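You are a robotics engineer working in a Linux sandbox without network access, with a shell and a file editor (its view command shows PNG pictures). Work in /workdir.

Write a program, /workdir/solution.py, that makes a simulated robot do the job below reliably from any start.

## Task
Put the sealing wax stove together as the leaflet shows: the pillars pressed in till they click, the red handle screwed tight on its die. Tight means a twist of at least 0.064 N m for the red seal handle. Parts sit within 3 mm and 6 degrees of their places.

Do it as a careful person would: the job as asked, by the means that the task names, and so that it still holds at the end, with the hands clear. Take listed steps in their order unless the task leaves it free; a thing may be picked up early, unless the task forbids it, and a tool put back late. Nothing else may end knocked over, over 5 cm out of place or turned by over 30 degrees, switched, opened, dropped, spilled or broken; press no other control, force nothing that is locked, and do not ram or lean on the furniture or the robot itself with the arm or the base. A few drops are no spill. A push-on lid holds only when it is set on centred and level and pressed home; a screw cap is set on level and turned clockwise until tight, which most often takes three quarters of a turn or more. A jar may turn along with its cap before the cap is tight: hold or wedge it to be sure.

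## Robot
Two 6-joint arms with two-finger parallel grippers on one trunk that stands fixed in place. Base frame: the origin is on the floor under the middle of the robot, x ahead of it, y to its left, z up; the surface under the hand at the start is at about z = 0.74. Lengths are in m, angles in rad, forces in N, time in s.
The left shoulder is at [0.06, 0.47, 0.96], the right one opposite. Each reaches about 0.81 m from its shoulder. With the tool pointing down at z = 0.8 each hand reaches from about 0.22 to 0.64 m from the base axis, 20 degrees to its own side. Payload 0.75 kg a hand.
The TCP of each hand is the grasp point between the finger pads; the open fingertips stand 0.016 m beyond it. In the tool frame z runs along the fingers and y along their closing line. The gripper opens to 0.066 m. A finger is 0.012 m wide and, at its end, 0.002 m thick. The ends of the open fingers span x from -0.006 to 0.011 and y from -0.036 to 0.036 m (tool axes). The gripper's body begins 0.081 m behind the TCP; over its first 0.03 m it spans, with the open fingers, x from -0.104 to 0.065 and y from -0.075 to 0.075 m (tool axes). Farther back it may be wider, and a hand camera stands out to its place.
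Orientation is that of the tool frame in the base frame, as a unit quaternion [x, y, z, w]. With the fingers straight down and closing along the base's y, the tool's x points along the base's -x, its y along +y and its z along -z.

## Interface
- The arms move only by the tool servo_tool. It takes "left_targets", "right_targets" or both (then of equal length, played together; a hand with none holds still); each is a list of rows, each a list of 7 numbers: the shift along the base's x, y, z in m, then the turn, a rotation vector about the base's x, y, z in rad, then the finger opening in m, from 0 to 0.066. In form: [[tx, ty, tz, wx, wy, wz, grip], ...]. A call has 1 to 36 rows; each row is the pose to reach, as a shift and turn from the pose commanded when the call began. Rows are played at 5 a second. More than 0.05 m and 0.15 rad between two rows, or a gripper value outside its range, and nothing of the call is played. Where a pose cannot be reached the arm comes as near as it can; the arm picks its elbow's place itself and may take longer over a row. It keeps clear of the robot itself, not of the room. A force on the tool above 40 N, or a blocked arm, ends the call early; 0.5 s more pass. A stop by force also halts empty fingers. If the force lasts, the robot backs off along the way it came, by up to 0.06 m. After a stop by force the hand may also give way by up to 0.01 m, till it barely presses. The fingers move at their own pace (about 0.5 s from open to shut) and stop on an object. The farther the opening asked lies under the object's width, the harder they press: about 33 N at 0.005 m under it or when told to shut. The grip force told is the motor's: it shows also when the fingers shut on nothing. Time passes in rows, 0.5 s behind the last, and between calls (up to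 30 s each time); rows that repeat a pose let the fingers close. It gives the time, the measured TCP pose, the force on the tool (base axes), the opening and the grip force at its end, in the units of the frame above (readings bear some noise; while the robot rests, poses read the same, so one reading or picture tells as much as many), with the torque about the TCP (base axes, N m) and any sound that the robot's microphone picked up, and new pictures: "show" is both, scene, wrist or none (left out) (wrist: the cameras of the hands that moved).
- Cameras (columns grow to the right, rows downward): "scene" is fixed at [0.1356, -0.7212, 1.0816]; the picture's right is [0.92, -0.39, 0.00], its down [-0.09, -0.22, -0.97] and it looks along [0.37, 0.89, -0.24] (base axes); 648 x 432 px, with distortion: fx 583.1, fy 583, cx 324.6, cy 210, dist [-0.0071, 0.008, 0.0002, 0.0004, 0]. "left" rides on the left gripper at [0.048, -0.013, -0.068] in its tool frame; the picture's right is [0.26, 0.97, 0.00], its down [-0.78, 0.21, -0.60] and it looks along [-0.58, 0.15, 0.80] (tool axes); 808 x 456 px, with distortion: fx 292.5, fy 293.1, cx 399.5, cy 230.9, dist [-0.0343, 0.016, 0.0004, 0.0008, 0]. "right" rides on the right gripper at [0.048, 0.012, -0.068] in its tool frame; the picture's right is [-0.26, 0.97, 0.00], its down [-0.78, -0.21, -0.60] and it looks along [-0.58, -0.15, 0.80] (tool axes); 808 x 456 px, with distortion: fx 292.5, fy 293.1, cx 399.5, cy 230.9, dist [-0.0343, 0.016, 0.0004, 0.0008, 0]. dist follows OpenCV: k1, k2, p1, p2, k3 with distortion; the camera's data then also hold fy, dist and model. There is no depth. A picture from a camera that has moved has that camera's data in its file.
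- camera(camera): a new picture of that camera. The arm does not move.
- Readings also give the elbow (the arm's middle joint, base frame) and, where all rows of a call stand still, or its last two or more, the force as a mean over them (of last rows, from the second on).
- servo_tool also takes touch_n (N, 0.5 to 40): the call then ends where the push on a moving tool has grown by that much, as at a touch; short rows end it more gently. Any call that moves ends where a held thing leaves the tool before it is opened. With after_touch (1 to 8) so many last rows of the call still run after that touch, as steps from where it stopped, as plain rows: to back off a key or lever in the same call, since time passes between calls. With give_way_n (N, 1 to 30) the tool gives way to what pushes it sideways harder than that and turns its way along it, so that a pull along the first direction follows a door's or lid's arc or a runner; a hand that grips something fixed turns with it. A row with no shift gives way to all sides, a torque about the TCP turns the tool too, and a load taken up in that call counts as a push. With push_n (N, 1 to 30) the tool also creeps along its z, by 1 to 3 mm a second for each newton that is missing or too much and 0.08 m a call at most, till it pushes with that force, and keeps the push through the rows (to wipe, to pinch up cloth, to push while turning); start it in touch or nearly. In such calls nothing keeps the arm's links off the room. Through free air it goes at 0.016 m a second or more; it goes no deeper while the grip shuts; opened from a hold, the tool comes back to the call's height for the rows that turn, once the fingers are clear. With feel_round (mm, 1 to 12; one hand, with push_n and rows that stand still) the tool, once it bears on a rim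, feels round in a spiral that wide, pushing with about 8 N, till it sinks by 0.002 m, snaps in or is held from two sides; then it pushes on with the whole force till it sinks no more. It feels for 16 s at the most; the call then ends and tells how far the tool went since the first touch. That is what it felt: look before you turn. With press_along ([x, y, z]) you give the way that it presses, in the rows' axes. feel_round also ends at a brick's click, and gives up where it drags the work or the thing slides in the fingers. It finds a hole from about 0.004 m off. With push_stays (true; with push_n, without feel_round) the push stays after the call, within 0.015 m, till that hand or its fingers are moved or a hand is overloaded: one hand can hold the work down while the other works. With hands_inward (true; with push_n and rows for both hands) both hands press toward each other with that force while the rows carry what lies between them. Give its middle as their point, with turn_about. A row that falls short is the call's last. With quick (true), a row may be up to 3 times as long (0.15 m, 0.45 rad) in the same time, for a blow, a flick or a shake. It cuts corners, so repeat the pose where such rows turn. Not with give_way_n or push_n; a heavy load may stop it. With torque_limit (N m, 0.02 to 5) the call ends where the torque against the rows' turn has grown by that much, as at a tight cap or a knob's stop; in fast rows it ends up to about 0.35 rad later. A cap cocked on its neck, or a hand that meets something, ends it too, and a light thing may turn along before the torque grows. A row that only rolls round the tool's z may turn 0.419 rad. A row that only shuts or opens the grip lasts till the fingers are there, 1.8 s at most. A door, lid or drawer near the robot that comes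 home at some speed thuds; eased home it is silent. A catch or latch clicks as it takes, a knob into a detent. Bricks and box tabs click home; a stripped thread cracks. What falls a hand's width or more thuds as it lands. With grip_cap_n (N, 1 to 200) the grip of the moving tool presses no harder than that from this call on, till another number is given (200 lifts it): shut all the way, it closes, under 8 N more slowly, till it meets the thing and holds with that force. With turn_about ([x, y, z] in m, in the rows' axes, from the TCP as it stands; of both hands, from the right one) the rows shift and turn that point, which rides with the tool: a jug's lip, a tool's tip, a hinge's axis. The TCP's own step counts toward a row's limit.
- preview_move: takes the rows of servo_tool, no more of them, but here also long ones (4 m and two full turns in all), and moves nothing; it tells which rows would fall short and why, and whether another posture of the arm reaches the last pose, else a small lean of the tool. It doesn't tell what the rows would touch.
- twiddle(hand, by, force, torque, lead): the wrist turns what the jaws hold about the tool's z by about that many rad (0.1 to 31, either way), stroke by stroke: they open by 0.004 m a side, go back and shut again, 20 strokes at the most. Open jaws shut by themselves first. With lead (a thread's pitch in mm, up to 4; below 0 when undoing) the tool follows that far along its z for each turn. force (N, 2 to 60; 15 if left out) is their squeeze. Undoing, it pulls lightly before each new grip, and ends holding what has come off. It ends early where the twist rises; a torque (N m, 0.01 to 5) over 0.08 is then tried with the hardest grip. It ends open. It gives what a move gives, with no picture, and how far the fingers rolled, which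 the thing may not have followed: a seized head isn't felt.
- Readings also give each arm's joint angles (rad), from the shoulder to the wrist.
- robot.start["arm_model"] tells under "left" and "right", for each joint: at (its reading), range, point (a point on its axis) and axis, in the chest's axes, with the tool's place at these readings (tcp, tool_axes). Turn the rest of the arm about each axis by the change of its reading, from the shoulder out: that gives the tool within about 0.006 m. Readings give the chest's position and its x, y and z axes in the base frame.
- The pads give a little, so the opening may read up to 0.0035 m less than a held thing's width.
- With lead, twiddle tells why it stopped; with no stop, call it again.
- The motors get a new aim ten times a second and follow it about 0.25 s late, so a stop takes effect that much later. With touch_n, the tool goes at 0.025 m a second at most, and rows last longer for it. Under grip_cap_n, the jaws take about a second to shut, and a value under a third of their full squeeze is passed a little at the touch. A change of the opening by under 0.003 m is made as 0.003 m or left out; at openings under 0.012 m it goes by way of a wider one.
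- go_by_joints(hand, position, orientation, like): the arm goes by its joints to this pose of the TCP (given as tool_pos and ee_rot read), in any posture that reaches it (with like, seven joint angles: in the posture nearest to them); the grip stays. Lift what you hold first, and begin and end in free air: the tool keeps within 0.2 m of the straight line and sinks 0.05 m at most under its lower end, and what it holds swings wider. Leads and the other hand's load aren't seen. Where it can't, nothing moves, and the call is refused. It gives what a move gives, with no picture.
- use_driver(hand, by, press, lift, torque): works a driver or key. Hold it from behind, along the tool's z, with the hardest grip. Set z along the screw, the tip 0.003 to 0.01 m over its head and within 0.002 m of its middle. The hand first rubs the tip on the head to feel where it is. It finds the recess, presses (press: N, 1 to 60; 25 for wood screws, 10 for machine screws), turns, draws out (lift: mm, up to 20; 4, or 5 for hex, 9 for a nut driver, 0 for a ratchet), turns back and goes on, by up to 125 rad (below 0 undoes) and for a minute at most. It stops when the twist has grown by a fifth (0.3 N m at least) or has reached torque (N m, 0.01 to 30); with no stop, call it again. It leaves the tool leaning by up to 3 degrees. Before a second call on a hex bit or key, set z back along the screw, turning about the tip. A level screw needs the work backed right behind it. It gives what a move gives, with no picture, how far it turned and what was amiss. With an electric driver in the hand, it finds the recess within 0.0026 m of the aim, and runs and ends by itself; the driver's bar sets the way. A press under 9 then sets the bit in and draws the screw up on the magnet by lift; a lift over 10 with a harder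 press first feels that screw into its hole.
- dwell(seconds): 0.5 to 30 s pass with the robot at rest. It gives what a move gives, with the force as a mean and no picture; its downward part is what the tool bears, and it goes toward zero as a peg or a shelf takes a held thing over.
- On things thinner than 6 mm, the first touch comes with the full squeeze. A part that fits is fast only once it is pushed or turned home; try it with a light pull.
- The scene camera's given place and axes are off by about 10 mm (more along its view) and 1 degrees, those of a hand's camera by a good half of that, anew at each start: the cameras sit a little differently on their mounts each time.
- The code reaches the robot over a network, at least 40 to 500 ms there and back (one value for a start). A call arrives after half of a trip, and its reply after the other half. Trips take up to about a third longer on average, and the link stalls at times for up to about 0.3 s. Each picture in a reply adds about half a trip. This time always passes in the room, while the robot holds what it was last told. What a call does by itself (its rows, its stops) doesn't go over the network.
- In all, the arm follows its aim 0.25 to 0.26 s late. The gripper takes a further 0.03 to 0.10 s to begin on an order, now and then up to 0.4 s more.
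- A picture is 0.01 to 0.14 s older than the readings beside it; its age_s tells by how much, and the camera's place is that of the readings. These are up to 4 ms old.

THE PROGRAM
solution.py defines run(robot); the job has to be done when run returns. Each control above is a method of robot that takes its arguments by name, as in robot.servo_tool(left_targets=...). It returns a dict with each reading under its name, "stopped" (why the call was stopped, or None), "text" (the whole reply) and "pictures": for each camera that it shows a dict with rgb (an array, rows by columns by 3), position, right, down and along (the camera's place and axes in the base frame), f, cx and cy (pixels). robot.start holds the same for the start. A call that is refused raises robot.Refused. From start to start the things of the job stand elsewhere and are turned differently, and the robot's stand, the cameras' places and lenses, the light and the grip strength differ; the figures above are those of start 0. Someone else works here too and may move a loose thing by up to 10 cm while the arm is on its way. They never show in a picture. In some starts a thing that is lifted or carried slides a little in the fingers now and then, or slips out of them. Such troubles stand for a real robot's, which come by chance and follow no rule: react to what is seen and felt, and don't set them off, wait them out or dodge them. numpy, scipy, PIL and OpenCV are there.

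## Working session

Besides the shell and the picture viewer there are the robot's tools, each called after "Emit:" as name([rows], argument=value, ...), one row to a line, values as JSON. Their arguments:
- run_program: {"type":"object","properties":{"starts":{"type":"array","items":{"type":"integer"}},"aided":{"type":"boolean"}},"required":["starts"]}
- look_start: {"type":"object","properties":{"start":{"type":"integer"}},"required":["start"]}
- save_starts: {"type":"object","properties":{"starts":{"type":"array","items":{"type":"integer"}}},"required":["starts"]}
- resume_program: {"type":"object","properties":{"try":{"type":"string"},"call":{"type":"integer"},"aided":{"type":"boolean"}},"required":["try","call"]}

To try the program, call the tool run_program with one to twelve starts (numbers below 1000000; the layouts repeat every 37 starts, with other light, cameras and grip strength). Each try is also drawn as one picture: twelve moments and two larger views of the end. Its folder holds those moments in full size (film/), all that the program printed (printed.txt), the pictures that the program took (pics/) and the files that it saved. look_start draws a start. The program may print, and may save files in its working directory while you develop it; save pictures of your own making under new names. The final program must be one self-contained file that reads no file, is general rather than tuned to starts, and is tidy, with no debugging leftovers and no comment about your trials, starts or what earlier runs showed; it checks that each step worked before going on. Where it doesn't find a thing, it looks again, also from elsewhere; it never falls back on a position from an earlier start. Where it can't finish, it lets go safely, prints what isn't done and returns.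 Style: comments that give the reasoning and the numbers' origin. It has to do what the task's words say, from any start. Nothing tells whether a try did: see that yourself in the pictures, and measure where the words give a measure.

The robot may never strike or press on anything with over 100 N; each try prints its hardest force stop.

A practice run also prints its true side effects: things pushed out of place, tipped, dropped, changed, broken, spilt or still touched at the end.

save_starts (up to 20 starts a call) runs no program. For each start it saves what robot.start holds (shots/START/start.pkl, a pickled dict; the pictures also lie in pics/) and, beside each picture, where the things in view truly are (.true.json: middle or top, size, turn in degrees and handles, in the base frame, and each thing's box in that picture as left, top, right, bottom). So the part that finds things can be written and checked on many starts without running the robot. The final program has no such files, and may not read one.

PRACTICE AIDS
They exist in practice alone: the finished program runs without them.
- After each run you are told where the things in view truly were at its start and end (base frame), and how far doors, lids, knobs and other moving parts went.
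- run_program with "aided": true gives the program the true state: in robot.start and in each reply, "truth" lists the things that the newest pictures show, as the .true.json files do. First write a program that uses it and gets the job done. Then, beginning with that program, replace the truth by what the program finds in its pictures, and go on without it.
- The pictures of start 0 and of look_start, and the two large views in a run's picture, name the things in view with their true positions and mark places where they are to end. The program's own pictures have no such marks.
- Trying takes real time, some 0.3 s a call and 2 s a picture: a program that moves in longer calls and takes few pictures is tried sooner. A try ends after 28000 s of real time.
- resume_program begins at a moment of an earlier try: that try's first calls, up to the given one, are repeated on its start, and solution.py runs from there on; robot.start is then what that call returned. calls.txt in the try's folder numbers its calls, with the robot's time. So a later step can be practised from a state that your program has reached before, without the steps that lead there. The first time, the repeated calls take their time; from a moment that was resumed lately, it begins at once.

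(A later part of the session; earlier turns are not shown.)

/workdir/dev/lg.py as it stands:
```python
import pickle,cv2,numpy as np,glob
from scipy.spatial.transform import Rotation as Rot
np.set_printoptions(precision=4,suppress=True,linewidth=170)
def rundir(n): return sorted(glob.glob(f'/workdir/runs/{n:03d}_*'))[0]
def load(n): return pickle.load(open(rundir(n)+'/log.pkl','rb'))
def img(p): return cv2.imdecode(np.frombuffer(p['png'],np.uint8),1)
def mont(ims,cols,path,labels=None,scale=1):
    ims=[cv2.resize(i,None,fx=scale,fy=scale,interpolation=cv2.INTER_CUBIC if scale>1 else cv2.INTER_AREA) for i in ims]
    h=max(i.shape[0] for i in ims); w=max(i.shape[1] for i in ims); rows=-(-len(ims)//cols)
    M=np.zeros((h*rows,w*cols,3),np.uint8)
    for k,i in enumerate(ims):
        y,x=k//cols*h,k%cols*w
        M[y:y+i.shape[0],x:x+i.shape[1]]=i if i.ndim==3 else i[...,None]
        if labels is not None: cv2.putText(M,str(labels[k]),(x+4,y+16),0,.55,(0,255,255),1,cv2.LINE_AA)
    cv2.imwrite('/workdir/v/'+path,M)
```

View /workdir/start0/pics/000_scene.png

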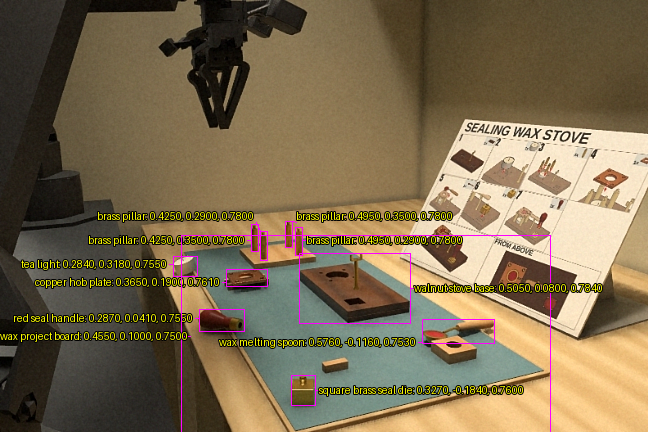

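```bash
cd /workdir; ls -t v | head -40; cat lay.py; python lay.py | head -60; cat dev/x1.py dev/g4.py dev/kin0.py; python - <<'E'
import json
print(json.dumps(json.load(open('/workdir/shots/2/pics/000_right.true.json')) if 0 else '',indent=0))
E
ls shots/2 shots/2/pics; ls runs/005_start2; cat runs/005_start2/printed.txt | head -120
```

```text
a.png
b.png
leaf.png
left1.png
left0.png
right1.png
right0.png
scene1.png
scene0.png
import json,pickle,numpy as np
for i in list(range(39))+[74]:
    T={}
    for c in ['scene','left','right']:
        for x in json.load(open(f'/workdir/shots/{i}/pics/000_{c}.true.json'))['things']: T[x['name']]=x
    s=pickle.load(open(f'shots/{i}/start.pkl','rb'))
    b=T['wax project board']
    f=lambda n:'%.3f %6.3f y%4d t%2d'%(*T[n]['centre'][:2],T[n]['yaw'],T[n]['tilt']) if n in T else '-'
    print('%2d'%i,b['centre'][:2],b['yaw'],'| tea',f('tea light'),'| sp',f('wax melting spoon'),'| die',f('square brass seal die'),'| h',f('red seal handle'),'| leaf',f('wax stove leaflet'), [n for n in T if n not in ('tea light','wax melting spoon','square brass seal die','red seal handle','wax stove leaflet','wax project board','brass pillar','copper hob plate','walnut stove base')])
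 0 [0.455, 0.1] -90.0 | tea 0.284  0.318 y 158 t15 | sp 0.576 -0.116 y  10 t 8 | die 0.327 -0.184 y 157 t 0 | h 0.287  0.041 y 129 t92 | leaf - []
 1 [0.555, 0.05] -90.0 | tea 0.380  0.009 y-156 t13 | sp 0.520 -0.256 y 163 t 6 | die 0.559 -0.168 y   3 t 0 | h 0.509 -0.050 y  63 t83 | leaf - []
 2 [0.455, 0.05] -90.0 | tea 0.334  0.283 y-111 t 0 | sp 0.387 -0.244 y  64 t 6 | die 0.474 -0.199 y -25 t 0 | h 0.387 -0.019 y  67 t83 | leaf - []
 3 [0.455, 0.05] -90.0 | tea 0.356  0.001 y-145 t 0 | sp 0.322 -0.228 y 159 t 9 | die 0.309 -0.157 y -88 t 0 | h 0.368 -0.112 y  54 t83 | leaf 0.779  0.125 y -82 t 0 []
 4 [0.505, 0.05] -90.0 | tea 0.493  0.364 y 134 t 0 | sp 0.411 -0.126 y -80 t 0 | die 0.674 -0.262 y -17 t23 | h 0.719 -0.193 y 158 t82 | leaf - []
 5 [0.455, 0.05] -90.0 | tea 0.301  0.262 y-123 t 0 | sp 0.335 -0.137 y -40 t 6 | die 0.393 -0.042 y  50 t 0 | h 0.602 -0.126 y 149 t83 | leaf - []
 6 [0.505, 0.1] -90.0 | tea 0.504  0.245 y  81 t 0 | sp 0.438 -0.035 y 126 t 6 | die 0.524 -0.193 y -68 t 0 | h 0.381 -0.128 y-170 t83 | leaf - []
 7 [0.505, 0.05] -90.0 | tea 0.484  0.375 y  44 t 0 | sp 0.411 -0.158 y-164 t 6 | die 0.655 -0.220 y 167 t 0 | h 0.570 -0.299 y-129 t92 | leaf - []
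 8 [0.455, 0.1] -90.0 | tea 0.348  0.091 y  38 t 0 | sp 0.401 -0.151 y 102 t 0 | die 0.282 -0.031 y  93 t21 | h 0.483 -0.157 y  73 t83 | leaf 0.783  0.154 y -82 t 0 []
 9 [0.455, 0.05] -90.0 | tea 0.319  0.067 y-113 t 0 | sp 0.316 -0.097 y  69 t 6 | die 0.601 -0.270 y 108 t 0 | h 0.422 -0.155 y -60 t82 | leaf - []
10 [0.455, 0.05] -90.0 | tea 0.370  0.383 y 137 t 0 | sp 0.545 -0.286 y -57 t10 | die 0.348 -0.019 y  -5 t 0 | h 0.550 -0.151 y  63 t83 | leaf - []
11 [0.455, 0.1] -90.0 | tea 0.324  0.050 y-148 t 0 | sp 0.409 -0.132 y-120 t31 | die 0.563 -0.213 y-126 t 0 | h 0.392  0.044 y -83 t83 | leaf - []
12 [0.505, 0.05] -90.0 | tea 0.462  0.377 y  81 t 0 | sp 0.394 -0.018 y  -9 t 6 | die 0.477 -0.200 y   2 t 0 | h 0.643 -0.115 y   1 t81 | leaf - []
13 [0.455, 0.05] -90.0 | tea 0.353  0.291 y 175 t 0 | sp 0.311 -0.132 y  84 t 6 | die 0.610 -0.209 y  57 t 0 | h 0.443 -0.232 y  88 t83 | leaf - []
14 [0.455, 0.1] -90.0 | tea 0.342  0.413 y 136 t 0 | sp 0.317 -0.116 y -38 t 2 | die 0.484 -0.062 y 103 t 0 | h 0.596 -0.048 y -61 t83 | leaf - []
15 [0.455, 0.05] -90.0 | tea 0.320  0.031 y 145 t 0 | sp 0.314 -0.165 y -34 t 2 | die 0.442 -0.175 y  32 t 0 | h 0.630 -0.228 y  26 t92 | leaf 0.743  0.082 y -91 t 0 []
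16 [0.455, 0.05] -90.0 | tea 0.341  0.276 y-111 t 0 | sp 0.306 -0.116 y 123 t10 | die 0.602 -0.101 y -98 t 0 | h 0.512 -0.299 y-140 t92 | leaf - []
17 [0.505, 0.05] -90.0 | tea 0.352  0.045 y-175 t 0 | sp 0.465 -0.067 y  99 t 6 | die 0.521 -0.146 y -63 t 0 | h 0.640 -0.235 y-140 t83 | leaf - []
18 [0.455, 0.05] -90.0 | tea 0.354  0.018 y -52 t 0 | sp 0.365 -0.128 y -79 t 0 | die 0.464 -0.202 y 152 t 0 | h 0.281 -0.030 y 160 t88 | leaf - []
19 [0.455, 0.1] -90.0 | tea 0.363  0.427 y-107 t 0 | sp 0.431 -0.155 y  83 t 6 | die 0.277 -0.073 y -89 t 0 | h 0.628 -0.127 y -12 t92 | leaf 0.771  0.190 y -84 t 0 []
20 [0.455, 0.05] -90.0 | tea 0.372  0.254 y  49 t 0 | sp 0.450 -0.153 y  81 t 6 | die 0.313 -0.081 y-158 t 0 | h 0.569 -0.303 y -53 t92 | leaf 0.755  0.075 y -97 t 0 []
21 [0.455, 0.05] -90.0 | tea 0.388  0.020 y  43 t 0 | sp 0.449 -0.244 y-108 t 7 | die 0.516 -0.267 y  82 t 0 | h 0.624 -0.089 y -76 t92 | leaf - []
22 [0.455, 0.05] -90.0 | tea 0.495  0.168 y -78 t 0 | sp 0.338 -0.147 y  77 t 6 | die 0.405 -0.060 y-102 t 0 | h 0.665 -0.155 y-145 t83 | leaf - []
23 [0.455, 0.05] -90.0 | tea 0.368  0.307 y  27 t 0 | sp 0.547 -0.300 y 151 t 2 | die 0.605 -0.059 y  49 t 0 | h 0.405 -0.251 y -36 t83 | leaf - []
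24 [0.455, 0.05] -90.0 | tea 0.280  0.277 y -78 t13 | sp 0.310 -0.107 y  10 t 2 | die 0.384 -0.003 y  91 t 0 | h 0.616 -0.134 y -25 t75 | leaf - []
25 [0.455, 0.05] -90.0 | tea 0.458  0.374 y -32 t 0 | sp 0.341 -0.107 y  23 t 6 | die 0.438 -0.262 y -87 t 0 | h 0.624 -0.076 y  50 t75 | leaf - []
26 [0.455, 0.1] -90.0 | tea 0.291  0.334 y -40 t23 | sp 0.385 -0.147 y  40 t 0 | die 0.543 -0.260 y  75 t 0 | h 0.369  0.015 y  53 t83 | leaf 0.757  0.065 y -87 t 0 []
27 [0.505, 0.15] -90.0 | tea 0.354  0.336 y 116 t 0 | sp 0.387 -0.014 y -34 t 6 | die 0.518 -0.181 y  -6 t 0 | h 0.523  0.002 y -29 t83 | leaf - []
28 [0.455, 0.05] -90.0 | tea 0.362  0.291 y  33 t 0 | sp 0.378 -0.188 y-168 t 0 | die 0.317 -0.067 y   0 t 0 | h 0.344 -0.022 y  24 t83 | leaf - []
29 [0.455, 0.05] -90.0 | tea 0.422  0.354 y-105 t 0 | sp 0.353 -0.148 y  93 t 6 | die 0.317 -0.022 y -19 t 0 | h 0.600 -0.111 y  62 t83 | leaf - []
30 [0.455, 0.05] -90.0 | tea 0.492  0.351 y -52 t 0 | sp 0.506 -0.281 y 175 t 6 | die 0.446 -0.177 y -31 t 0 | h 0.623 -0.103 y   2 t75 | leaf - []
31 [0.555, 0.05] -90.0 | tea 0.382  0.145 y -69 t14 | sp 0.506 -0.010 y -86 t 6 | die 0.551 -0.237 y  56 t 0 | h 0.431 -0.014 y  58 t83 | leaf - []
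32 [0.455, 0.05] -90.0 | tea 0.380  0.016 y-163 t 0 | sp 0.370 -0.163 y -43 t 0 | die 0.536 -0.250 y-134 t 0 | h 0.622 -0.039 y   4 t75 | leaf - []
33 [0.555, 0.1] -90.0 | tea 0.429  0.070 y-135 t 0 | sp 0.565 -0.099 y 116 t 6 | die 0.478 -0.081 y  11 t 0 | h 0.690 -0.213 y  37 t83 | leaf - []
34 [0.505, 0.1] -90.0 | tea 0.486  0.445 y  67 t22 | sp 0.494 -0.192 y -60 t 6 | die 0.596 -0.217 y 109 t 0 | h 0.363 -0.148 y 159 t80 | leaf - []
35 [0.455, 0.05] -90.0 | tea 0.458  0.398 y-166 t18 | sp 0.329 -0.200 y   0 t 2 | die 0.628 -0.182 y -12 t19 | h 0.305 -0.035 y 157 t82 | leaf - []
36 [0.455, 0.05] -90.0 | tea 0.328  0.337 y 140 t 0 | sp 0.393 -0.157 y-105 t 0 | die 0.493 -0.095 y  96 t 0 | h 0.454 -0.259 y 135 t83 | leaf - []
37 [0.455, 0.1] -90.0 | tea 0.284  0.318 y 158 t15 | sp 0.576 -0.116 y  10 t 8 | die 0.327 -0.184 y 157 t 0 | h 0.287  0.041 y 129 t92 | leaf - []
38 [0.555, 0.05] -90.0 | tea 0.380  0.009 y-156 t13 | sp 0.520 -0.256 y 163 t 6 | die 0.559 -0.168 y   3 t 0 | h 0.509 -0.050 y  63 t83 | leaf - []
74 [0.455, 0.1] -90.0 | tea 0.284  0.318 y 158 t15 | sp 0.576 -0.116 y  10 t 8 | die 0.327 -0.184 y 157 t 0 | h 0.287  0.041 y 129 t92 | leaf - []
def run(robot):
    r=Log(robot); b=B(r)
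    try: body(r,b)
    finally: r.save()
def body(r,b):
    T={t['name']:t for t in r.start['truth']}
    bd=np.array(T['wax project board']['centre']); bd[2]=0
    base=bd+[.05,-.02,0]
    D=np.radians
    for h in ('left','right'):
        for g in (.05,.03,.012,0.,.066):
            r.tag='grip'; o=b.go(h,g=g,hold=3,show='wrist')
    print(o['text'])
    def view(h,p,lean=0,roll=0,dh=0,show='wrist'):
        r.tag='view'
        return b.go(h,p,ori(radial(h,p)+D(dh),D(lean),D(roll)),hold=2,show=show)
    b.go('right',[.3,-.25,1.0],ori(.5))
    h='left'
    view(h,bd+[-.06,.25,.95]); view(h,bd+[-.02,.22,.87],show='both')
    view(h,bd+[-.03,.19,.84],0,0)
    view(h,bd+[-.09,.09,.86]); view(h,bd+[-.09,.09,.80],show='both')
    view(h,base+[-.02,.06,.9],10); view(h,base+[0,.05,.85],15); view(h,base+[0,.05,.81],15,show='both')
    view(h,base+[0,.05,.86],15); 
    view(h,base+[0,.05,.86],15,80); view(h,base+[0,.05,.86],15,160); view(h,base+[0,.05,.82],25,160,show='both')
    view(h,base+[0,.0,.88],30,160); view(h,base+[0,.0,.88],30,80);view(h,base+[0,.0,.88],30,0); view(h,base+[0,.0,.88],30,-80)
    view(h,base+[0.05,.08,.95],35,0,30)
    view(h,[.3,.3,1.0])
    h='right'
    view(h,base+[-.06,-.1,.92],10); view(h,base+[-.025,-.07,.85],20); view(h,base+[-.025,-.07,.81],20,show='both')
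    view(h,base+[-.025,-.07,.86],20,80);view(h,base+[-.025,-.07,.86],20,160,show='both');view(h,base+[-.025,-.07,.86],20,0);view(h,base+[-.025,-.07,.86],20,-80)
    for n in ('wax melting spoon','red seal handle','square brass seal die'):
        c=np.array(T[n]['centre'])
        view(h,[c[0],c[1],.87],5); view(h,[c[0],c[1],.80],5);view(h,[c[0],c[1],.80],5,80);view(h,[c[0],c[1],.80],5,-80); view(h,[c[0],c[1],.87],5)
    view(h,bd+[.08,-.26,.83],5)
    view(h,[.3,-.25,1.0])
    h='left'
    c=np.array(T['tea light']['centre'])
    view(h,[c[0],c[1],.87]); view(h,[c[0],c[1],.81]); view(h,[c[0],c[1],.9])
from g2 import *
T4=pickle.load(open('T4b.pkl','rb'))
def V(k):
    h='left' if 'left_targets' in L[k][1] else 'right'
    v=view(L,k,h); v.told=shifted(v.told,-O); v.T=T4[k]; return v
def plane(v,c,ex,ey,x,y,s=5,g=5):
    xs=np.arange(x[0],x[1],1/s); ys=np.arange(y[0],y[1],1/s)
    X=(np.array(c)+xs[None,:,None]*ex+ys[:,None,None]*ey)*MM
    im=(255*(v.colours(v.project(X))[:,:,::-1].clip(0,255)/255)**.7).astype(np.uint8).copy()
    for a in range(-400,400,g):
        for b in range(-400,400,g):
            if x[0]<a<x[1] and y[0]<b<y[1]: cv2.circle(im,((a-x[0])*s,(b-y[0])*s),1,(0,255,255),-1)
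        if a%10==0:
            if x[0]<a<x[1]: cv2.putText(im,str(a),((a-x[0])*s-8,12),0,.35,(255,255,255))
            if y[0]<a<y[1]: cv2.putText(im,str(a),(0,(a-y[0])*s+4),0,.35,(255,255,255))
    return im
def crop(v,c,r,z):
    u=v.project(np.array(c)*MM); M=np.float32([[z,0,r*z-u[0]*z],[0,z,r*z-u[1]*z]])
    return cv2.warpAffine((255*(v.rgb[:,:,::-1]/255)**.7).astype(np.uint8),M,(2*r*z,2*r*z),flags=cv2.INTER_CUBIC)
if __name__=='__main__':
    a=np.radians(64); d=np.array([np.cos(a),np.sin(a),0])
    ims=[crop(V(k),[-118,-49,12],66,3) for k in(43,44,45,16)]+[crop(V(k),[-31,-229,12],66,3) for k in(48,50,38)]+[crop(V(55),[-171,253,10],66,3)]
    ims+=[crop(V(k),[-118,-274,7],100,2) for k in(38,40,48)]+[crop(V(23),[0,-22,60],66,3)]
    mont(ims,4,'a.png')
import numpy as np
from scipy.spatial.transform import Rotation as Rot
def fk(m,q,full=False):
    R=np.eye(3); t=np.zeros(3); ax=[];pt=[]
    for j in (0,1,3,4,5,6):
        a=np.array(m['axis'][j]); a/=np.linalg.norm(a); p=np.array(m['point'][j])+[0,0,.96]
        ax.append(R@a); pt.append(R@p+t)
        r=Rot.from_rotvec(a*(q[j]-m['at'][j])).as_matrix()
        t=t+R@(p-r@p); R=R@r
    P=R@(np.array(m['tcp'])+[0,0,.96])+t; Q=R@np.array(m['tool_axes']).T
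    if full: return P,Q,np.array(ax),np.array(pt)
    return P,Q
def jac(m,q):
    P,Q,ax,pt=fk(m,q,True); return np.vstack([np.cross(ax,P-pt).T,ax.T])
def ik(m,P,Q,q):
    q=np.array(q,float)
    for i in range(30):
        p,R=fk(m,q); e=np.r_[P-p,Rot.from_matrix(Q@R.T).as_rotvec()]
        q[[0,1,3,4,5,6]]+=np.linalg.lstsq(jac(m,q),e,rcond=None)[0]
    return q
""
shots/2:
pics
start.pkl

shots/2/pics:
000_left.json
000_left.png
000_left.true.json
000_right.json
000_right.png
000_right.true.json
000_scene.json
000_scene.png
000_scene.true.json
calls.txt
film
film.png
log.pkl
pics
printed.txt
solution.py
right t 2.1 cmd [ 0.3  -0.25  1.  ] err [-0.6 -0.6  1.8] [ 0.27  0.78 -0.05] F [7.6, 7.6, 3.3] [-0.24, 0.1, 0.04] g 0.0661 None
time: 3.9
left_tool_pos: [0.5011, 0.0856, 0.8608]
left_ee_rot: [0.344, 0.925, -0.056, 0.148]
left_contact_force: [-11.3, 8.7, 1.7]
left_torque: [0.18, 0.13, 0.02]
left_grip_width: 0.0661
left_finger_force: 0.0
left_joint angles: [0.717, 0.705, 0.0, 1.204, 0.0, 0.916, 0.003]
left_elbow: [0.2411, 0.3131, 1.1499]
right_tool_pos: [0.2992, -0.2508, 1.0018]
right_ee_rot: [-0.247, 0.969, 0.004, -0.006]
right_contact_force: [6.6, 6.2, 2.6]
right_torque: [-0.21, 0.07, 0.03]
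right_grip_width: 0.0661
right_finger_force: 0.0
right_joint angles: [0.733, -0.089, 0.0, 1.871, 0.014, 1.368, 0.23]
right_elbow: 
  > start t 3.9 cmd [0 0 0 0 0 0] read [-2  7 14  0 11  4] ik [-3  6 14  0 11  4] F [-11.3, 8.7, 1.7] None
  > dwell t 5.8 cmd [0 0 0 0 0 0] read [-2  9 11  0 10  4] ik [-3  8 12 -1  9  5] F [-9.9, 9.3, 1.2] [-10.41, 9.26, 1.4]
  > dwell t 9.6 cmd [0 0 0 0 0 0] read [-2 11  9  0 10  4] ik [-3  9 12  1  7  4] F [-8.0, 5.9, 2.8] [-8.66, 7.75, 1.22]
  > dwell t 18.4 cmd [0 0 0 0 0 0] read [-2 12  6  0  8  4] ik [-2 12  6  1  9  5] F [-4.4, 4.3, 0.8] [-6.23, 5.41, 1.49]
left t 19.5 cmd [0.5032 0.0779 0.8682] err [-2.9  3.4 -8.4] [ 0.94  0.7  -0.12] F [-9.0, 7.1, 1.9] [0.0, -0.13, -0.01] g 0.0661 None
  > stair t 19.5 cmd [ 3  6 -6  6  6  6] read [ 4 12  6  2  8  4] ik [ 3 12  7  2  7  5] F [-9.0, 7.1, 1.9] None
left t 20.5 cmd [0.5014 0.0759 0.8663] err [-2.4  4.4 -9.1] [0.85 0.88 0.17] F [-12.0, 9.2, -0.1] [-0.06, -0.25, -0.03] g 0.0661 None
  > stair t 20.5 cmd [  6  12 -12  12  12  12] read [ 4 19  4 12 10 11] ik [ 3 19  2 11 12 13] F [-12.0, 9.2, -0.1] None
left t 21.7 cmd [0.4996 0.0739 0.8645] err [-2.   4.6 -9.4] [ 0.84  0.75 -0.  ] F [-11.5, 11.5, 0.0] [-0.16, -0.21, -0.02] g 0.0661 None
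  > stair t 21.7 cmd [  9  18 -18  18  18  18] read [ 7 25 -1 19 13 15] ik [ 6 25 -2 17 15 15] F [-11.5, 11.5, 0.0] None
left t 22.8 cmd [0.4977 0.0718 0.8627] err [-1.7  3.8 -7.4] [ 0.66  0.56 -0.08] F [-7.5, 5.9, 2.4] [0.01, -0.12, -0.06] g 0.0661 None
  > stair t 22.8 cmd [ 12  24 -24  24  24  24] read [11 28 -8 24 18 18] ik [  9  29 -10  23  20  20] F [-7.5, 5.9, 2.4] None
left t 23.7 cmd [0.4959 0.0698 0.8609] err [-1.4  4.5 -9.3] [0.97 0.82 0.11] F [-11.6, 12.0, 1.5] [-0.09, -0.24, -0.07] g 0.0661 None
  > stair t 23.7 cmd [ 15  30 -30  30  30  30] read [ 12  40 -19  26  30  31] ik [ 12  41 -22  27  33  30] F [-11.6, 12.0, 1.5] None
left t 24.7 cmd [0.494  0.0678 0.8591] err [-2.4  4.2 -9.9] [ 0.97  0.66 -0.31] F [-11.4, 10.2, 1.3] [-0.01, -0.16, -0.06] g 0.0661 None
  > stair t 24.7 cmd [ 18  36 -36  36  36  36] read [ 18  44 -21  31  32  31] ik [ 16  44 -21  33  33  29] F [-11.4, 10.2, 1.3] None
left t 25.9 cmd [0.4921 0.0658 0.8573] err [ -2.7   4.  -10.1] [ 0.97  0.79 -0.03] F [-11.5, 11.1, 0.4] [-0.11, -0.23, -0.02] g 0.0661 None
  > stair t 25.9 cmd [ 21  42 -42  42  42  42] read [ 21  51 -26  38  37  41] ik [ 20  51 -28  39  41  41] F [-11.5, 11.1, 0.4] None
left t 26.9 cmd [0.4902 0.0638 0.8555] err [-1.9  4.  -9.4] [ 0.79  0.57 -0.24] F [-11.9, 10.4, 0.5] [-0.04, -0.18, -0.04] g 0.0661 None
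  > stair t 26.9 cmd [ 24  48 -48  48  48  48] read [ 23  56 -31  45  43  41] ik [ 22  55 -33  47  42  41] F [-11.9, 10.4, 0.5] None
left t 27.8 cmd [0.4921 0.0658 0.8573] err [ -3.9   2.2 -11.2] [ 0.87  1.18 -0.08] F [-5.4, 6.4, 2.0] [0.02, 0.06, -0.01] g 0.0661 None
  > stair t 27.8 cmd [ 21  42 -42  42  42  42] read [ 23  56 -33  45  44  41] ik [ 22  56 -35  45  46  40] F [-5.4, 6.4, 2.0] None
left t 28.8 cmd [0.494  0.0678 0.8591] err [ -4.    1.8 -13. ] [0.99 1.3  0.24] F [2.1, -3.6, 0.0] [-0.01, 0.0, -0.03] g 0.0661 None
  > stair t 28.8 cmd [ 18  36 -36  36  36  36] read [ 19  56 -33  38  41  41] ik [ 20  55 -32  36  41  43] F [2.1, -3.6, 0.0] None
left t 29.9 cmd [0.4959 0.0698 0.8609] err [ -4.9   2.  -16.9] [1.03 1.66 0.06] F [9.2, -9.7, -1.3] [0.08, 0.21, 0.05] g 0.0661 None
  > stair t 29.9 cmd [ 15  30 -30  30  30  30] read [ 18  56 -24  35  32  32] ik [ 16  55 -24  36  33  30] F [9.2, -9.7, -1.3] None
left t 30.9 cmd [0.4977 0.0718 0.8627] err [ -5.3   1.8 -21.1] [ 1.2   1.71 -0.11] F [12.8, -11.7, -2.7] [0.14, 0.17, 0.01] g 0.0661 None
  > stair t 30.9 cmd [ 12  24 -24  24  24  24] read [ 16  56 -15  30  20  22] ik [ 14  55 -16  29  21  23] F [12.8, -11.7, -2.7] None
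left t 31.9 cmd [0.4996 0.0739 0.8645] err [ -4.8   2.3 -23.1] [1.37 1.92 0.11] F [13.1, -11.5, -3.6] [0.1, 0.23, 0.06] g 0.0661 None
  > stair t 31.9 cmd [  9  18 -18  18  18  18] read [ 11  54 -14  23  18  20] ik [ 10  55 -14  22  18  20] F [13.1, -11.5, -3.6] None
left t 32.9 cmd [0.5014 0.0759 0.8663] err [ -4.7   2.4 -24.6] [ 1.5   2.23 -0.08] F [10.9, -10.0, -4.7] [-0.13, -0.03, 0.04] g 0.0661 None
  > stair t 32.9 cmd [  6  12 -12  12  12  12] read [  7  54 -14  17  18  10] ik [  6  54 -14  20  18   8] F [10.9, -10.0, -4.7] None
left t 34.0 cmd [0.5032 0.0779 0.8682] err [ -5.1   1.3 -24.3] [ 1.57  2.09 -0.08] F [15.2, -13.5, -3.9] [0.14, 0.23, 0.05] g 0.0661 None
  > stair t 34.0 cmd [ 3  6 -6  6  6  6] read [ 7 47 -7  9 10 10] ik [ 6 48 -9  9 12  7] F [15.2, -13.5, -3.9] None
left t 34.9 cmd [0.505 0.08  0.87 ] err [ -4.6   2.2 -23.9] [ 1.49  1.86 -0.13] F [14.7, -14.1, -3.9] [0.15, 0.2, -0.01] g 0.0661 None
  > stair t 34.9 cmd [0 0 0 0 0 0] read [ 2 40  2  5  1 -4] ik [ 2 38  4  3 -1 -2] F [14.7, -14.1, -3.9] None
left t 35.9 cmd [0.5068 0.0821 0.8718] err [ -4.5   2.3 -24.7] [1.67 2.16 0.06] F [9.3, -7.9, -5.1] [-0.2, -0.08, 0.05] g 0.0661 None
  > stair t 35.9 cmd [-3 -6  6 -6 -6 -6] read [-2 37  4 -3  1 -4] ik [-2 37  3 -4  2 -4] F [9.3, -7.9, -5.1] None
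left t 37.2 cmd [0.5085 0.0841 0.8737] err [ -4.7   2.9 -24.4] [ 1.7   1.89 -0.08] F [15.1, -12.6, -3.2] [0.14, 0.22, 0.03] g 0.0661 None
  > stair t 37.2 cmd [ -6 -12  12 -12 -12 -12] read [ -3  26  18 -10 -11 -15] ik [ -4  26  17 -13 -11 -11] F [15.1, -12.6, -3.2] None
left t 38.3 cmd [0.5102 0.0862 0.8755] err [ -5.2   1.3 -24. ] [ 1.46  1.96 -0.07] F [15.6, -12.9, -4.0] [0.1, 0.27, 0.03] g 0.0661 None
  > stair t 38.3 cmd [ -9 -18  18 -18 -18 -18] read [ -5  21  23 -16 -20 -16] ik [ -6  21  21 -15 -18 -17] F [15.6, -12.9, -4.0] None
left t 39.3 cmd [0.5119 0.0883 0.8774] err [ -4.2   2.3 -24.2] [ 1.48  2.07 -0.1 ] F [13.3, -11.4, -4.8] [-0.14, -0.03, 0.03] g 0.0661 None
  > stair t 39.3 cmd [-12 -24  24 -24 -24 -24] read [-12  16  25 -17 -20 -29] ik [-12  16  25 -19 -21 -27] F [13.3, -11.4, -4.8] None
left t 40.3 cmd [0.5136 0.0904 0.8793] err [ -4.6   2.  -23.7] [1.28 2.02 0.08] F [14.5, -13.5, -3.7] [0.1, 0.24, 0.01] g 0.0661 None
  > stair t 40.3 cmd [-15 -30  30 -30 -30 -30] read [-14   7  35 -26 -31 -29] ik [-14   7  36 -24 -31 -30] F [14.5, -13.5, -3.7] None
left t 41.3 cmd [0.5153 0.0925 0.8811] err [ -4.1   2.6 -24.4] [ 1.5   2.27 -0.08] F [12.7, -11.2, -5.0] [-0.08, 0.06, 0.03] g 0.0661 None
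  > stair t 41.3 cmd [-18 -36  36 -36 -36 -36] read [-19   5  37 -26 -31 -43] ik [-19   5  35 -28 -29 -42] F [12.7, -11.2, -5.0] None
left t 42.4 cmd [0.5169 0.0946 0.883 ] err [ -5.    1.6 -23.5] [ 1.37  2.05 -0.02] F [14.1, -13.3, -3.7] [0.11, 0.22, 0.06] g 0.0661 None
  > stair t 42.4 cmd [-21 -42  42 -42 -42 -42] read [-19  -5  46 -37 -41 -43] ik [-19  -5  47 -37 -41 -42] F [14.1, -13.3, -3.7] None
left t 43.4 cmd [0.5185 0.0967 0.8849] err [ -4.7   1.7 -24.4] [1.51 2.23 0.08] F [10.5, -10.2, -4.5] [-0.26, -0.09, 0.03] g 0.0661 None
  > stair t 43.4 cmd [-24 -48  48 -48 -48 -48] read [-21  -7  47 -45 -41 -44] ik [-22  -8  48 -43 -42 -47] F [10.5, -10.2, -4.5] None
left t 44.4 cmd [0.5169 0.0946 0.883 ] err [ -3.    3.9 -22.4] [ 1.64  1.69 -0.19] F [13.9, -12.4, -3.6] [0.18, 0.13, -0.01] g 0.0661 None
  > stair t 44.4 cmd [-21 -42  42 -42 -42 -42] read [-21  -7  47 -45 -43 -44] ik [-23  -8  48 -43 -42 -47] F [13.9, -12.4, -3.6] None
left t 45.4 cmd [0.5153 0.0925 0.8811] err [ -3.4   4.5 -20.8] [ 1.67  1.46 -0.  ] F [2.0, -2.8, -2.9] [-0.13, -0.24, -0.02] g 0.0661 None
  > stair t 45.4 cmd [-18 -36  36 -36 -36 -36] read [-17  -9  49 -42 -38 -34] ik [-18  -7  48 -43 -38 -34] F [2.0, -2.8, -2.9] None
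left t 46.4 cmd [0.5136 0.0904 0.8793] err [ -3.1   5.7 -18.8] [ 1.42  1.32 -0.12] F [-1.7, 1.5, -3.1] [-0.07, -0.2, 0.0] g 0.0661 None
  > stair t 46.4 cmd [-15 -30  30 -30 -30 -30] read [-17  -9  49 -35 -36 -34] ik [-18  -9  49 -32 -37 -35] F [-1.7, 1.5, -3.1] None
left t 47.4 cmd [0.5119 0.0883 0.8774] err [ -4.1   4.4 -14.6] [1.38 1.24 0.05] F [-7.6, 6.9, -0.8] [-0.16, -0.17, 0.01] g 0.0661 None
  > stair t 47.4 cmd [-12 -24  24 -24 -24 -24] read [-10  -9  40 -30 -24 -22] ik [-12  -8  39 -30 -23 -21] F [-7.6, 6.9, -0.8] None
left t 48.4 cmd [0.5102 0.0862 0.8755] err [ -3.2   5.3 -11.9] [ 1.09  0.99 -0.06] F [-9.8, 8.2, -1.3] [-0.08, -0.19, -0.01] g 0.0661 None
  > stair t 48.4 cmd [ -9 -18  18 -18 -18 -18] read [-10  -9  37 -21 -20 -20] ik [-12  -9  38 -20 -21 -21] F [-9.8, 8.2, -1.3] None
left t 49.4 cmd [0.5085 0.0841 0.8737] err [-2.4  4.3 -9.1] [1.   0.8  0.13] F [-12.3, 10.2, 0.6] [-0.1, -0.23, 0.0] g 0.0661 None
  > stair t 49.4 cmd [ -6 -12  12 -12 -12 -12] read [ -7  -3  25 -17 -10 -11] ik [ -7  -4  25 -17 -10  -9] F [-12.3, 10.2, 0.6] None
left t 50.4 cmd [0.5068 0.0821 0.8718] err [-2.7  4.8 -8.4] [ 1.03  0.65 -0.2 ] F [-11.0, 9.1, 0.9] [-0.04, -0.23, -0.06] g 0.0661 None
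  > stair t 50.4 cmd [-3 -6  6 -6 -6 -6] read [ -5   0  23 -10  -6  -9] ik [ -5  -2  24 -11  -7 -10] F [-11.0, 9.1, 0.9] None
left t 51.5 cmd [0.505 0.08  0.87 ] err [-2.7  4.9 -9.1] [0.86 0.61 0.07] F [-11.2, 10.9, 0.2] [-0.12, -0.23, -0.01] g 0.0661 None
  > stair t 51.5 cmd [0 0 0 0 0 0] read [-2  5 20 -5 -4  1] ik [-2  3 22 -5 -7  1] F [-11.2, 10.9, 0.2] None
  > dwell t 53.3 cmd [0 0 0 0 0 0] read [-2  5 18 -2 -3  1] ik [-2  4 19 -1 -5 -1] F [-10.9, 9.2, 1.2] [-10.39, 9.07, 0.45]
  > dwell t 57.1 cmd [0 0 0 0 0 0] read [-2  7 16 -2 -3  1] ik [-2  5 18 -2 -4  0] F [-8.0, 6.4, -0.1] [-8.88, 7.85, 0.57]
left t 58.5 cmd [0.485 0.115 0.85 ] err [ -5.1   3.6 -21.3] [ 1.71  1.88 -0.09] F [12.2, -10.0, -5.1] [0.19, 0.16, -0.05] g 0.0 None
left t 60.3 cmd [0.485 0.115 0.8  ] err [-0.8  1.7 -4.4] [ 0.46  0.47 -0.11] F [1.1, -0.7, 4.1] [0.23, 0.14, -0.02] g 0.0 None
  > over t 60.3 cmd [ -24  -12  284    0 -271    0] read [ -24   -3  281    0 -264   -2] ik [ -25   -4  282    1 -267   -4] F [1.1, -0.7, 4.1] [1.55, -1.7, 3.76]
left t 62.9 cmd [0.485 0.115 0.75 ] err [-0.6  1.5 34.6] [ 0.38  0.25 -0.1 ] F [0.5, -1.0, 1.7] [0.09, 0.01, -0.08] g 0.0 stopped in row 9 (left hand): the force on the tool changed by as much as was asked; the commanded pose now lies on the row's line, as far along as the tool got
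time: 62.9
left_tool_pos: [0.4844, 0.1165, 0.7846]
left_ee_rot: [0.337, 0.926, -0.057, 0.16]
left_contact_force: [0.5, -1.0, 1.7]
left_torque: [0.09, 0.01, -0.08]
left_grip_width: 0.0
left_finger_force: 26.1
left_joint angles: [0.695, 0.716, 0.0, 1.477, 0.0, 0.611, -0.003]
left_elbow: [0.246, 0.3149, 1.1469]
right_tool_pos: [0.2983, -0.2518, 1.0029]
right_ee_rot: [-0.246, 0.969, 0.006, -0.004]
right_contact_force: [0.2, -0.5, 0.7]
right_torque: [-0.14, 0.12, 0.06]
right_grip_width: 0.0661
right_finger_force: 0.1
right_joint angles: [0.733, -0.098, 0.0, 1.876, 0.016, 1.365, 0.23]
right_elbow: [0.0821, -0.45, 1.2641]
left joints allow a turn about the tool's z of: [2.967, -2.967]
chest position: [0.0, -0.0001, 0.96]
chest axes: [[1.0, 0.0, 0.0], [0.0, 1.0, 0.0], [0.0, 0.0, 1.0]]
stopped in row 9 (left hand): the force on the tool changed by as much as was asked; the commanded pose now lies on the row's line, as far along as the tool got
raw {} 64.2 [0.4844, 0.1165, 0.7846] [0.337, 0.926, -0.057, 0.16] [0.9, 0.0, 0.0] [0.26, -0.16, 0.79] None
raw {} 65.2 [0.4842, 0.1166, 0.7847] [0.337, 0.926, -0.057, 0.159] [3.2, -3.2, -3.5] None None
raw {} 66.2 [0.4828, 0.1178, 0.7844] [0.337, 0.927, -0.055, 0.154] [2.8, -2.1, -5.8] None None
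raw {} 67.2 [0.4821, 0.1184, 0.7854] [0.337, 0.927, -0.055, 0.152] [7.9, -7.7, -7.1] None None
raw {} 68.2 [0.4818, 0.1185, 0.7892] [0.337, 0.928, -0.054, 0.151] [7.7, -6.5, -7.8] None None
raw {} 69.1 [0.4812, 0.1188, 0.7924] [0.337, 0.928, -0.054, 0.15] [6.6, -4.4, -8.0] None None
raw {} 70.1 [0.4809, 0.1194, 0.7956] [0.338, 0.928, -0.053, 0.149] [4.6, -3.9, -7.3] None None
```

```bash
cd /workdir; tail -n +120 runs/005_start2/printed.txt; python - <<'E'
import pickle,numpy as np
s=pickle.load(open('/workdir/shots/2/start.pkl','rb'))
print(s.keys()); 
for h in ('left','right'):
    for k,v in s['arm_model'][h].items(): print(h,k,v)
import json
print(json.load(open('/workdir/shots/2/pics/000_right.true.json')))
E
```

```text
raw {} 70.1 [0.4809, 0.1194, 0.7956] [0.338, 0.928, -0.053, 0.149] [4.6, -3.9, -7.3] None None
raw {} 71.0 [0.4801, 0.1198, 0.7986] [0.338, 0.928, -0.053, 0.147] [1.9, -2.1, -7.9] None None
raw {} 72.0 [0.4803, 0.1198, 0.8032] [0.337, 0.928, -0.053, 0.148] [1.2, -2.0, -6.4] None None
raw {} 73.4 [0.4809, 0.1195, 0.8037] [0.338, 0.928, -0.054, 0.15] [3.8, -2.4, -4.6] [3.28, -2.86, -4.29] None
raw {} 74.8 [0.4822, 0.1183, 0.8048] [0.337, 0.927, -0.055, 0.154] [-1.4, 1.5, -1.5] [-1.54, 1.33, -1.28] None
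raw {} 76.2 [0.4834, 0.1173, 0.8053] [0.337, 0.926, -0.057, 0.158] [-3.1, 2.6, 0.8] [-3.13, 2.71, 1.41] None
raw {} 77.5 [0.4851, 0.116, 0.806] [0.337, 0.926, -0.058, 0.163] [-2.3, 1.9, 4.0] [-2.38, 1.95, 3.66] None
raw {} 78.9 [0.4854, 0.1156, 0.8027] [0.337, 0.925, -0.059, 0.164] [-1.8, 1.1, 3.4] [-1.27, 1.0, 3.73] None
raw {} 80.3 [0.4855, 0.1154, 0.7977] [0.337, 0.926, -0.058, 0.163] [-1.9, 2.1, 4.1] [-2.15, 1.68, 3.75] None
raw {} 81.6 [0.4857, 0.1154, 0.7943] [0.337, 0.925, -0.059, 0.163] [-0.9, 0.7, 4.5] [-1.09, 1.19, 3.86] None
raw {} 83.0 [0.4862, 0.1147, 0.7915] [0.337, 0.925, -0.06, 0.166] [1.8, -1.1, 4.0] [1.72, -1.15, 4.34] None
raw {} 84.4 [0.4856, 0.1151, 0.786] [0.337, 0.926, -0.059, 0.164] [-2.8, 2.2, 3.9] [-1.71, 1.73, 3.8] None
raw {} 85.8 [0.4861, 0.1149, 0.7841] [0.337, 0.925, -0.059, 0.164] [-2.1, 2.6, 6.5] [-2.87, 2.6, 6.22] None
raw {} 87.1 [0.4874, 0.1136, 0.7845] [0.336, 0.925, -0.06, 0.168] [-1.9, 2.7, 10.6] [-3.61, 2.71, 10.17] None
raw {} 88.5 [0.4882, 0.1128, 0.7844] [0.336, 0.924, -0.062, 0.172] [-8.6, 6.6, 15.2] [-6.85, 5.59, 14.77] None
raw {} 89.9 [0.4893, 0.1121, 0.7844] [0.336, 0.924, -0.062, 0.174] [-9.7, 7.6, 17.7] [-8.99, 7.46, 18.08] None
raw {} 91.3 [0.4912, 0.1109, 0.7842] [0.336, 0.923, -0.064, 0.178] [-11.7, 9.5, 22.1] [-11.58, 9.84, 21.58] None
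raw {} 92.6 [0.4863, 0.1146, 0.7846] [0.337, 0.926, -0.059, 0.162] [6.2, -6.3, -1.3] [5.97, -4.78, -0.82] None
raw {'push_n': 8, 'press_along': [0, 0, -1]} 95.4 [0.4889, 0.1124, 0.7844] [0.336, 0.924, -0.061, 0.171] [-1.5, 1.7, 11.3] [0.04, -0.21, 8.46] None
time: 95.4
left_tool_pos: [0.4889, 0.1124, 0.7844]
left_ee_rot: [0.336, 0.924, -0.061, 0.171]
left_contact_force: [-1.5, 1.7, 11.3]
left_mean force: [0.04, -0.21, 8.46]
left_torque: [0.25, 0.24, -0.03]
left_grip_width: 0.0
left_finger_force: 25.9
left_joint angles: [0.695, 0.723, 0.0, 1.471, 0.0, 0.583, -0.003]
left_elbow: [0.2468, 0.3139, 1.1459]
right_tool_pos: [0.2984, -0.2515, 1.0028]
right_ee_rot: [-0.246, 0.969, 0.007, -0.004]
right_contact_force: [-0.3, -0.2, -0.1]
right_mean force: [0.28, -0.14, 0.11]
right_torque: [-0.01, 0.05, 0.01]
right_grip_width: 0.0661
right_finger_force: 0.1
right_joint angles: [0.733, -0.099, 0.0, 1.876, 0.016, 1.363, 0.23]
right_elbow: [0.0821, -0.45, 1.2641]
left joints allow a turn about the tool's z of: [2.967, -2.967]
chest position: [-0.0002, -0.0001, 0.96]
chest axes: [[1.0, 0.0, 0.0002], [0.0, 1.0, 0.0], [-0.0002, 0.0, 1.0]]
raw {} 96.8 [0.4889, 0.1123, 0.7844] [0.336, 0.924, -0.063, 0.172] [-1.1, 0.4, 12.2] [-1.7, 0.96, 11.72] None
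raw {} 97.7 [0.4889, 0.1123, 0.7845] [0.336, 0.924, -0.063, 0.171] [-0.8, 1.6, 6.8] None None
raw {} 98.7 [0.4884, 0.1128, 0.7845] [0.336, 0.924, -0.062, 0.17] [1.8, -1.9, 3.6] None None
raw {} 99.7 [0.487, 0.114, 0.7844] [0.337, 0.925, -0.06, 0.165] [0.2, -0.2, 1.2] None None
raw {} 100.7 [0.4862, 0.115, 0.7845] [0.337, 0.926, -0.059, 0.162] [6.2, -4.5, -2.2] None None
raw {} 101.6 [0.4845, 0.1159, 0.7845] [0.337, 0.926, -0.057, 0.157] [6.8, -5.2, -4.4] None None
raw {} 102.6 [0.4835, 0.1171, 0.7844] [0.337, 0.927, -0.056, 0.154] [10.8, -9.1, -7.2] None None
raw {} 103.6 [0.4826, 0.1176, 0.7872] [0.338, 0.927, -0.055, 0.151] [8.0, -5.6, -7.8] None None
raw {} 104.5 [0.4822, 0.118, 0.7905] [0.337, 0.928, -0.055, 0.15] [5.8, -5.1, -6.8] None None
every row is in reach
left hand would fall short: row 1 (row 1: joint 2 at its end (1 is at the shoulder); short by 0.158 m and 0.0 rad; no clear posture reaches the last pose from here)
raw {} 106.2 [0.4822, 0.118, 0.8677] [0.338, 0.928, -0.054, 0.148] [0.8, -0.8, -6.4] None None
dict_keys(['stopped', 'text', 'time', 'left_tool_pos', 'left_ee_rot', 'left_contact_force', 'left_torque', 'left_grip_width', 'left_finger_force', 'left_joint angles', 'left_elbow', 'right_tool_pos', 'right_ee_rot', 'right_contact_force', 'right_torque', 'right_grip_width', 'right_finger_force', 'right_joint angles', 'right_elbow', 'chest position', 'chest axes', 'pictures', 'arm_model'])
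left at [0.70948, 0.12776, 0.0, 1.40935, -0.00087, 1.62089, 0.70564]
left range [[-3.05433, 3.05433], [-1.81514, 1.22173], [0.0, 0.0], [0.03491, 3.10669], [-3.05433, 3.05433], [-1.8326, 2.19911], [-3.05433, 3.05433]]
left point [[0.06, 0.47, -0.0481], [0.06, 0.47, 0.0], [0.06, 0.47, 0.0], [0.1338, 0.4066, 0.29], [0.2854, 0.2764, 0.2967], [0.3613, 0.2113, 0.3001], [0.36, 0.2125, 0.1954]]
left axis [[0.0, 0.0, -1.0], [0.6515, 0.7587, 0.0], [0.0, 0.0, 0.0], [0.6515, 0.7587, 0.0], [-0.7582, 0.6511, -0.0337], [0.6515, 0.7587, 0.0008], [0.0118, -0.0112, 0.9999]]
left slides [False, False, False, False, False, False, False]
left tcp [0.359, 0.2135, 0.1004]
left tool_axes [[-0.9999, 0.003, 0.0111], [0.0031, 0.9999, 0.0112], [-0.011, 0.0112, -0.9999]]
right at [0.97162, 0.60545, 0.0, 0.82205, 0.00175, 1.73241, 0.96587]
right range [[-3.05433, 3.05433], [-1.81514, 1.22173], [0.0, 0.0], [0.03491, 3.10669], [-3.05433, 3.05433], [-1.8326, 2.19911], [-3.05433, 3.05433]]
right point [[0.06, -0.47, -0.048], [0.06, -0.47, 0.0], [0.06, -0.47, 0.0], [0.1839, -0.2886, 0.2128], [0.2955, -0.1251, 0.2413], [0.3513, -0.0433, 0.2556], [0.3501, -0.0448, 0.1509]]
right axis [[0.0, 0.0, 1.0], [-0.8258, 0.5639, 0.0], [0.0, 0.0, 0.0], [-0.8258, 0.5639, 0.0], [0.5581, 0.8174, 0.1428], [-0.826, 0.5637, 0.0017], [-0.0117, -0.0141, -0.9998]]
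right slides [False, False, False, False, False, False, False]
right tcp [0.3491, -0.0462, 0.0559]
right tool_axes [[-0.9999, -0.0052, 0.011], [-0.0054, 0.9999, -0.014], [-0.0109, -0.0141, -0.9998]]
{'time_s': 0.0, 'things': [{'name': 'tea light', 'centre': [0.334, 0.283, 0.757], 'size': [0.038, 0.038, 0.021], 'yaw': -111.0, 'tilt': 0, 'foot_top_z': [0.747, 0.768], 'box': [770, -8, 805, -4]}, {'name': 'copper hob plate', 'centre': [0.365, 0.14, 0.761], 'size': [0.056, 0.056, 0.005], 'yaw': -90.0, 'tilt': 0, 'foot_top_z': [0.759, 0.764], 'box': [570, 14, 647, 97]}, {'name': 'wax melting spoon', 'centre': [0.387, -0.244, 0.754], 'size': [0.122, 0.032, 0.022], 'yaw': 64.0, 'tilt': 6, 'foot_top_z': [0.736, 0.772], 'box': [202, 137, 308, 173]}, {'name': 'square brass seal die', 'centre': [0.474, -0.199, 0.76], 'size': [0.024, 0.024, 0.027], 'yaw': -25.0, 'tilt': 0, 'foot_top_z': [0.747, 0.774], 'box': [307, 200, 329, 225]}, {'name': 'brass pillar', 'centre': [0.425, 0.24, 0.78], 'size': [0.012, 0.012, 0.06], 'yaw': 90.0, 'tilt': 0, 'foot_top_z': [0.75, 0.81], 'box': [693, 92, 754, 117]}, {'name': 'brass pillar', 'centre': [0.425, 0.3, 0.78], 'size': [0.012, 0.012, 0.06], 'yaw': 90.0, 'tilt': 0, 'foot_top_z': [0.75, 0.81], 'box': [763, 75, 820, 100]}, {'name': 'brass pillar', 'centre': [0.495, 0.24, 0.78], 'size': [0.012, 0.012, 0.06], 'yaw': 90.0, 'tilt': 0, 'foot_top_z': [0.75, 0.81], 'box': [671, 158, 720, 182]}, {'name': 'brass pillar', 'centre': [0.495, 0.3, 0.78], 'size': [0.012, 0.012, 0.06], 'yaw': 90.0, 'tilt': 0, 'foot_top_z': [0.75, 0.81], 'box': [731, 147, 794, 174]}, {'name': 'red seal handle', 'centre': [0.387, -0.019, 0.759], 'size': [0.028, 0.028, 0.068], 'yaw': 67.0, 'tilt': 83, 'foot_top_z': [0.738, 0.781], 'box': [424, 82, 455, 149]}, {'name': 'wax project board',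 'centre': [0.455, 0.05, 0.75], 'size': [0.68, 0.32, 0.021], 'yaw': -90.0, 'tilt': 0, 'foot_top_z': [0.74, 0.761], 'box': [183, -10, 827, 288]}, {'name': 'walnut stove base', 'centre': [0.505, 0.03, 0.784], 'size': [0.2, 0.1, 0.073], 'yaw': -90.0, 'tilt': 0, 'foot_top_z': [0.747, 0.82], 'box': [409, 146, 585, 248]}]}
```

```bash
cd /workdir/dev; python g4.py; python - <<'E'
import sys; sys.path.insert(0,'/workdir/dev')
from lg import *
L=load(4)
ims=[];lab=[]
for k,(n,kw,o,t) in enumerate(L):
    if 'scene' in o.get('pictures',{}):
        ims.append(img(o['pictures']['scene'])); lab.append(k)
mont(ims[:6],3,'b.png',lab)
E
```

```text
(no output)
```

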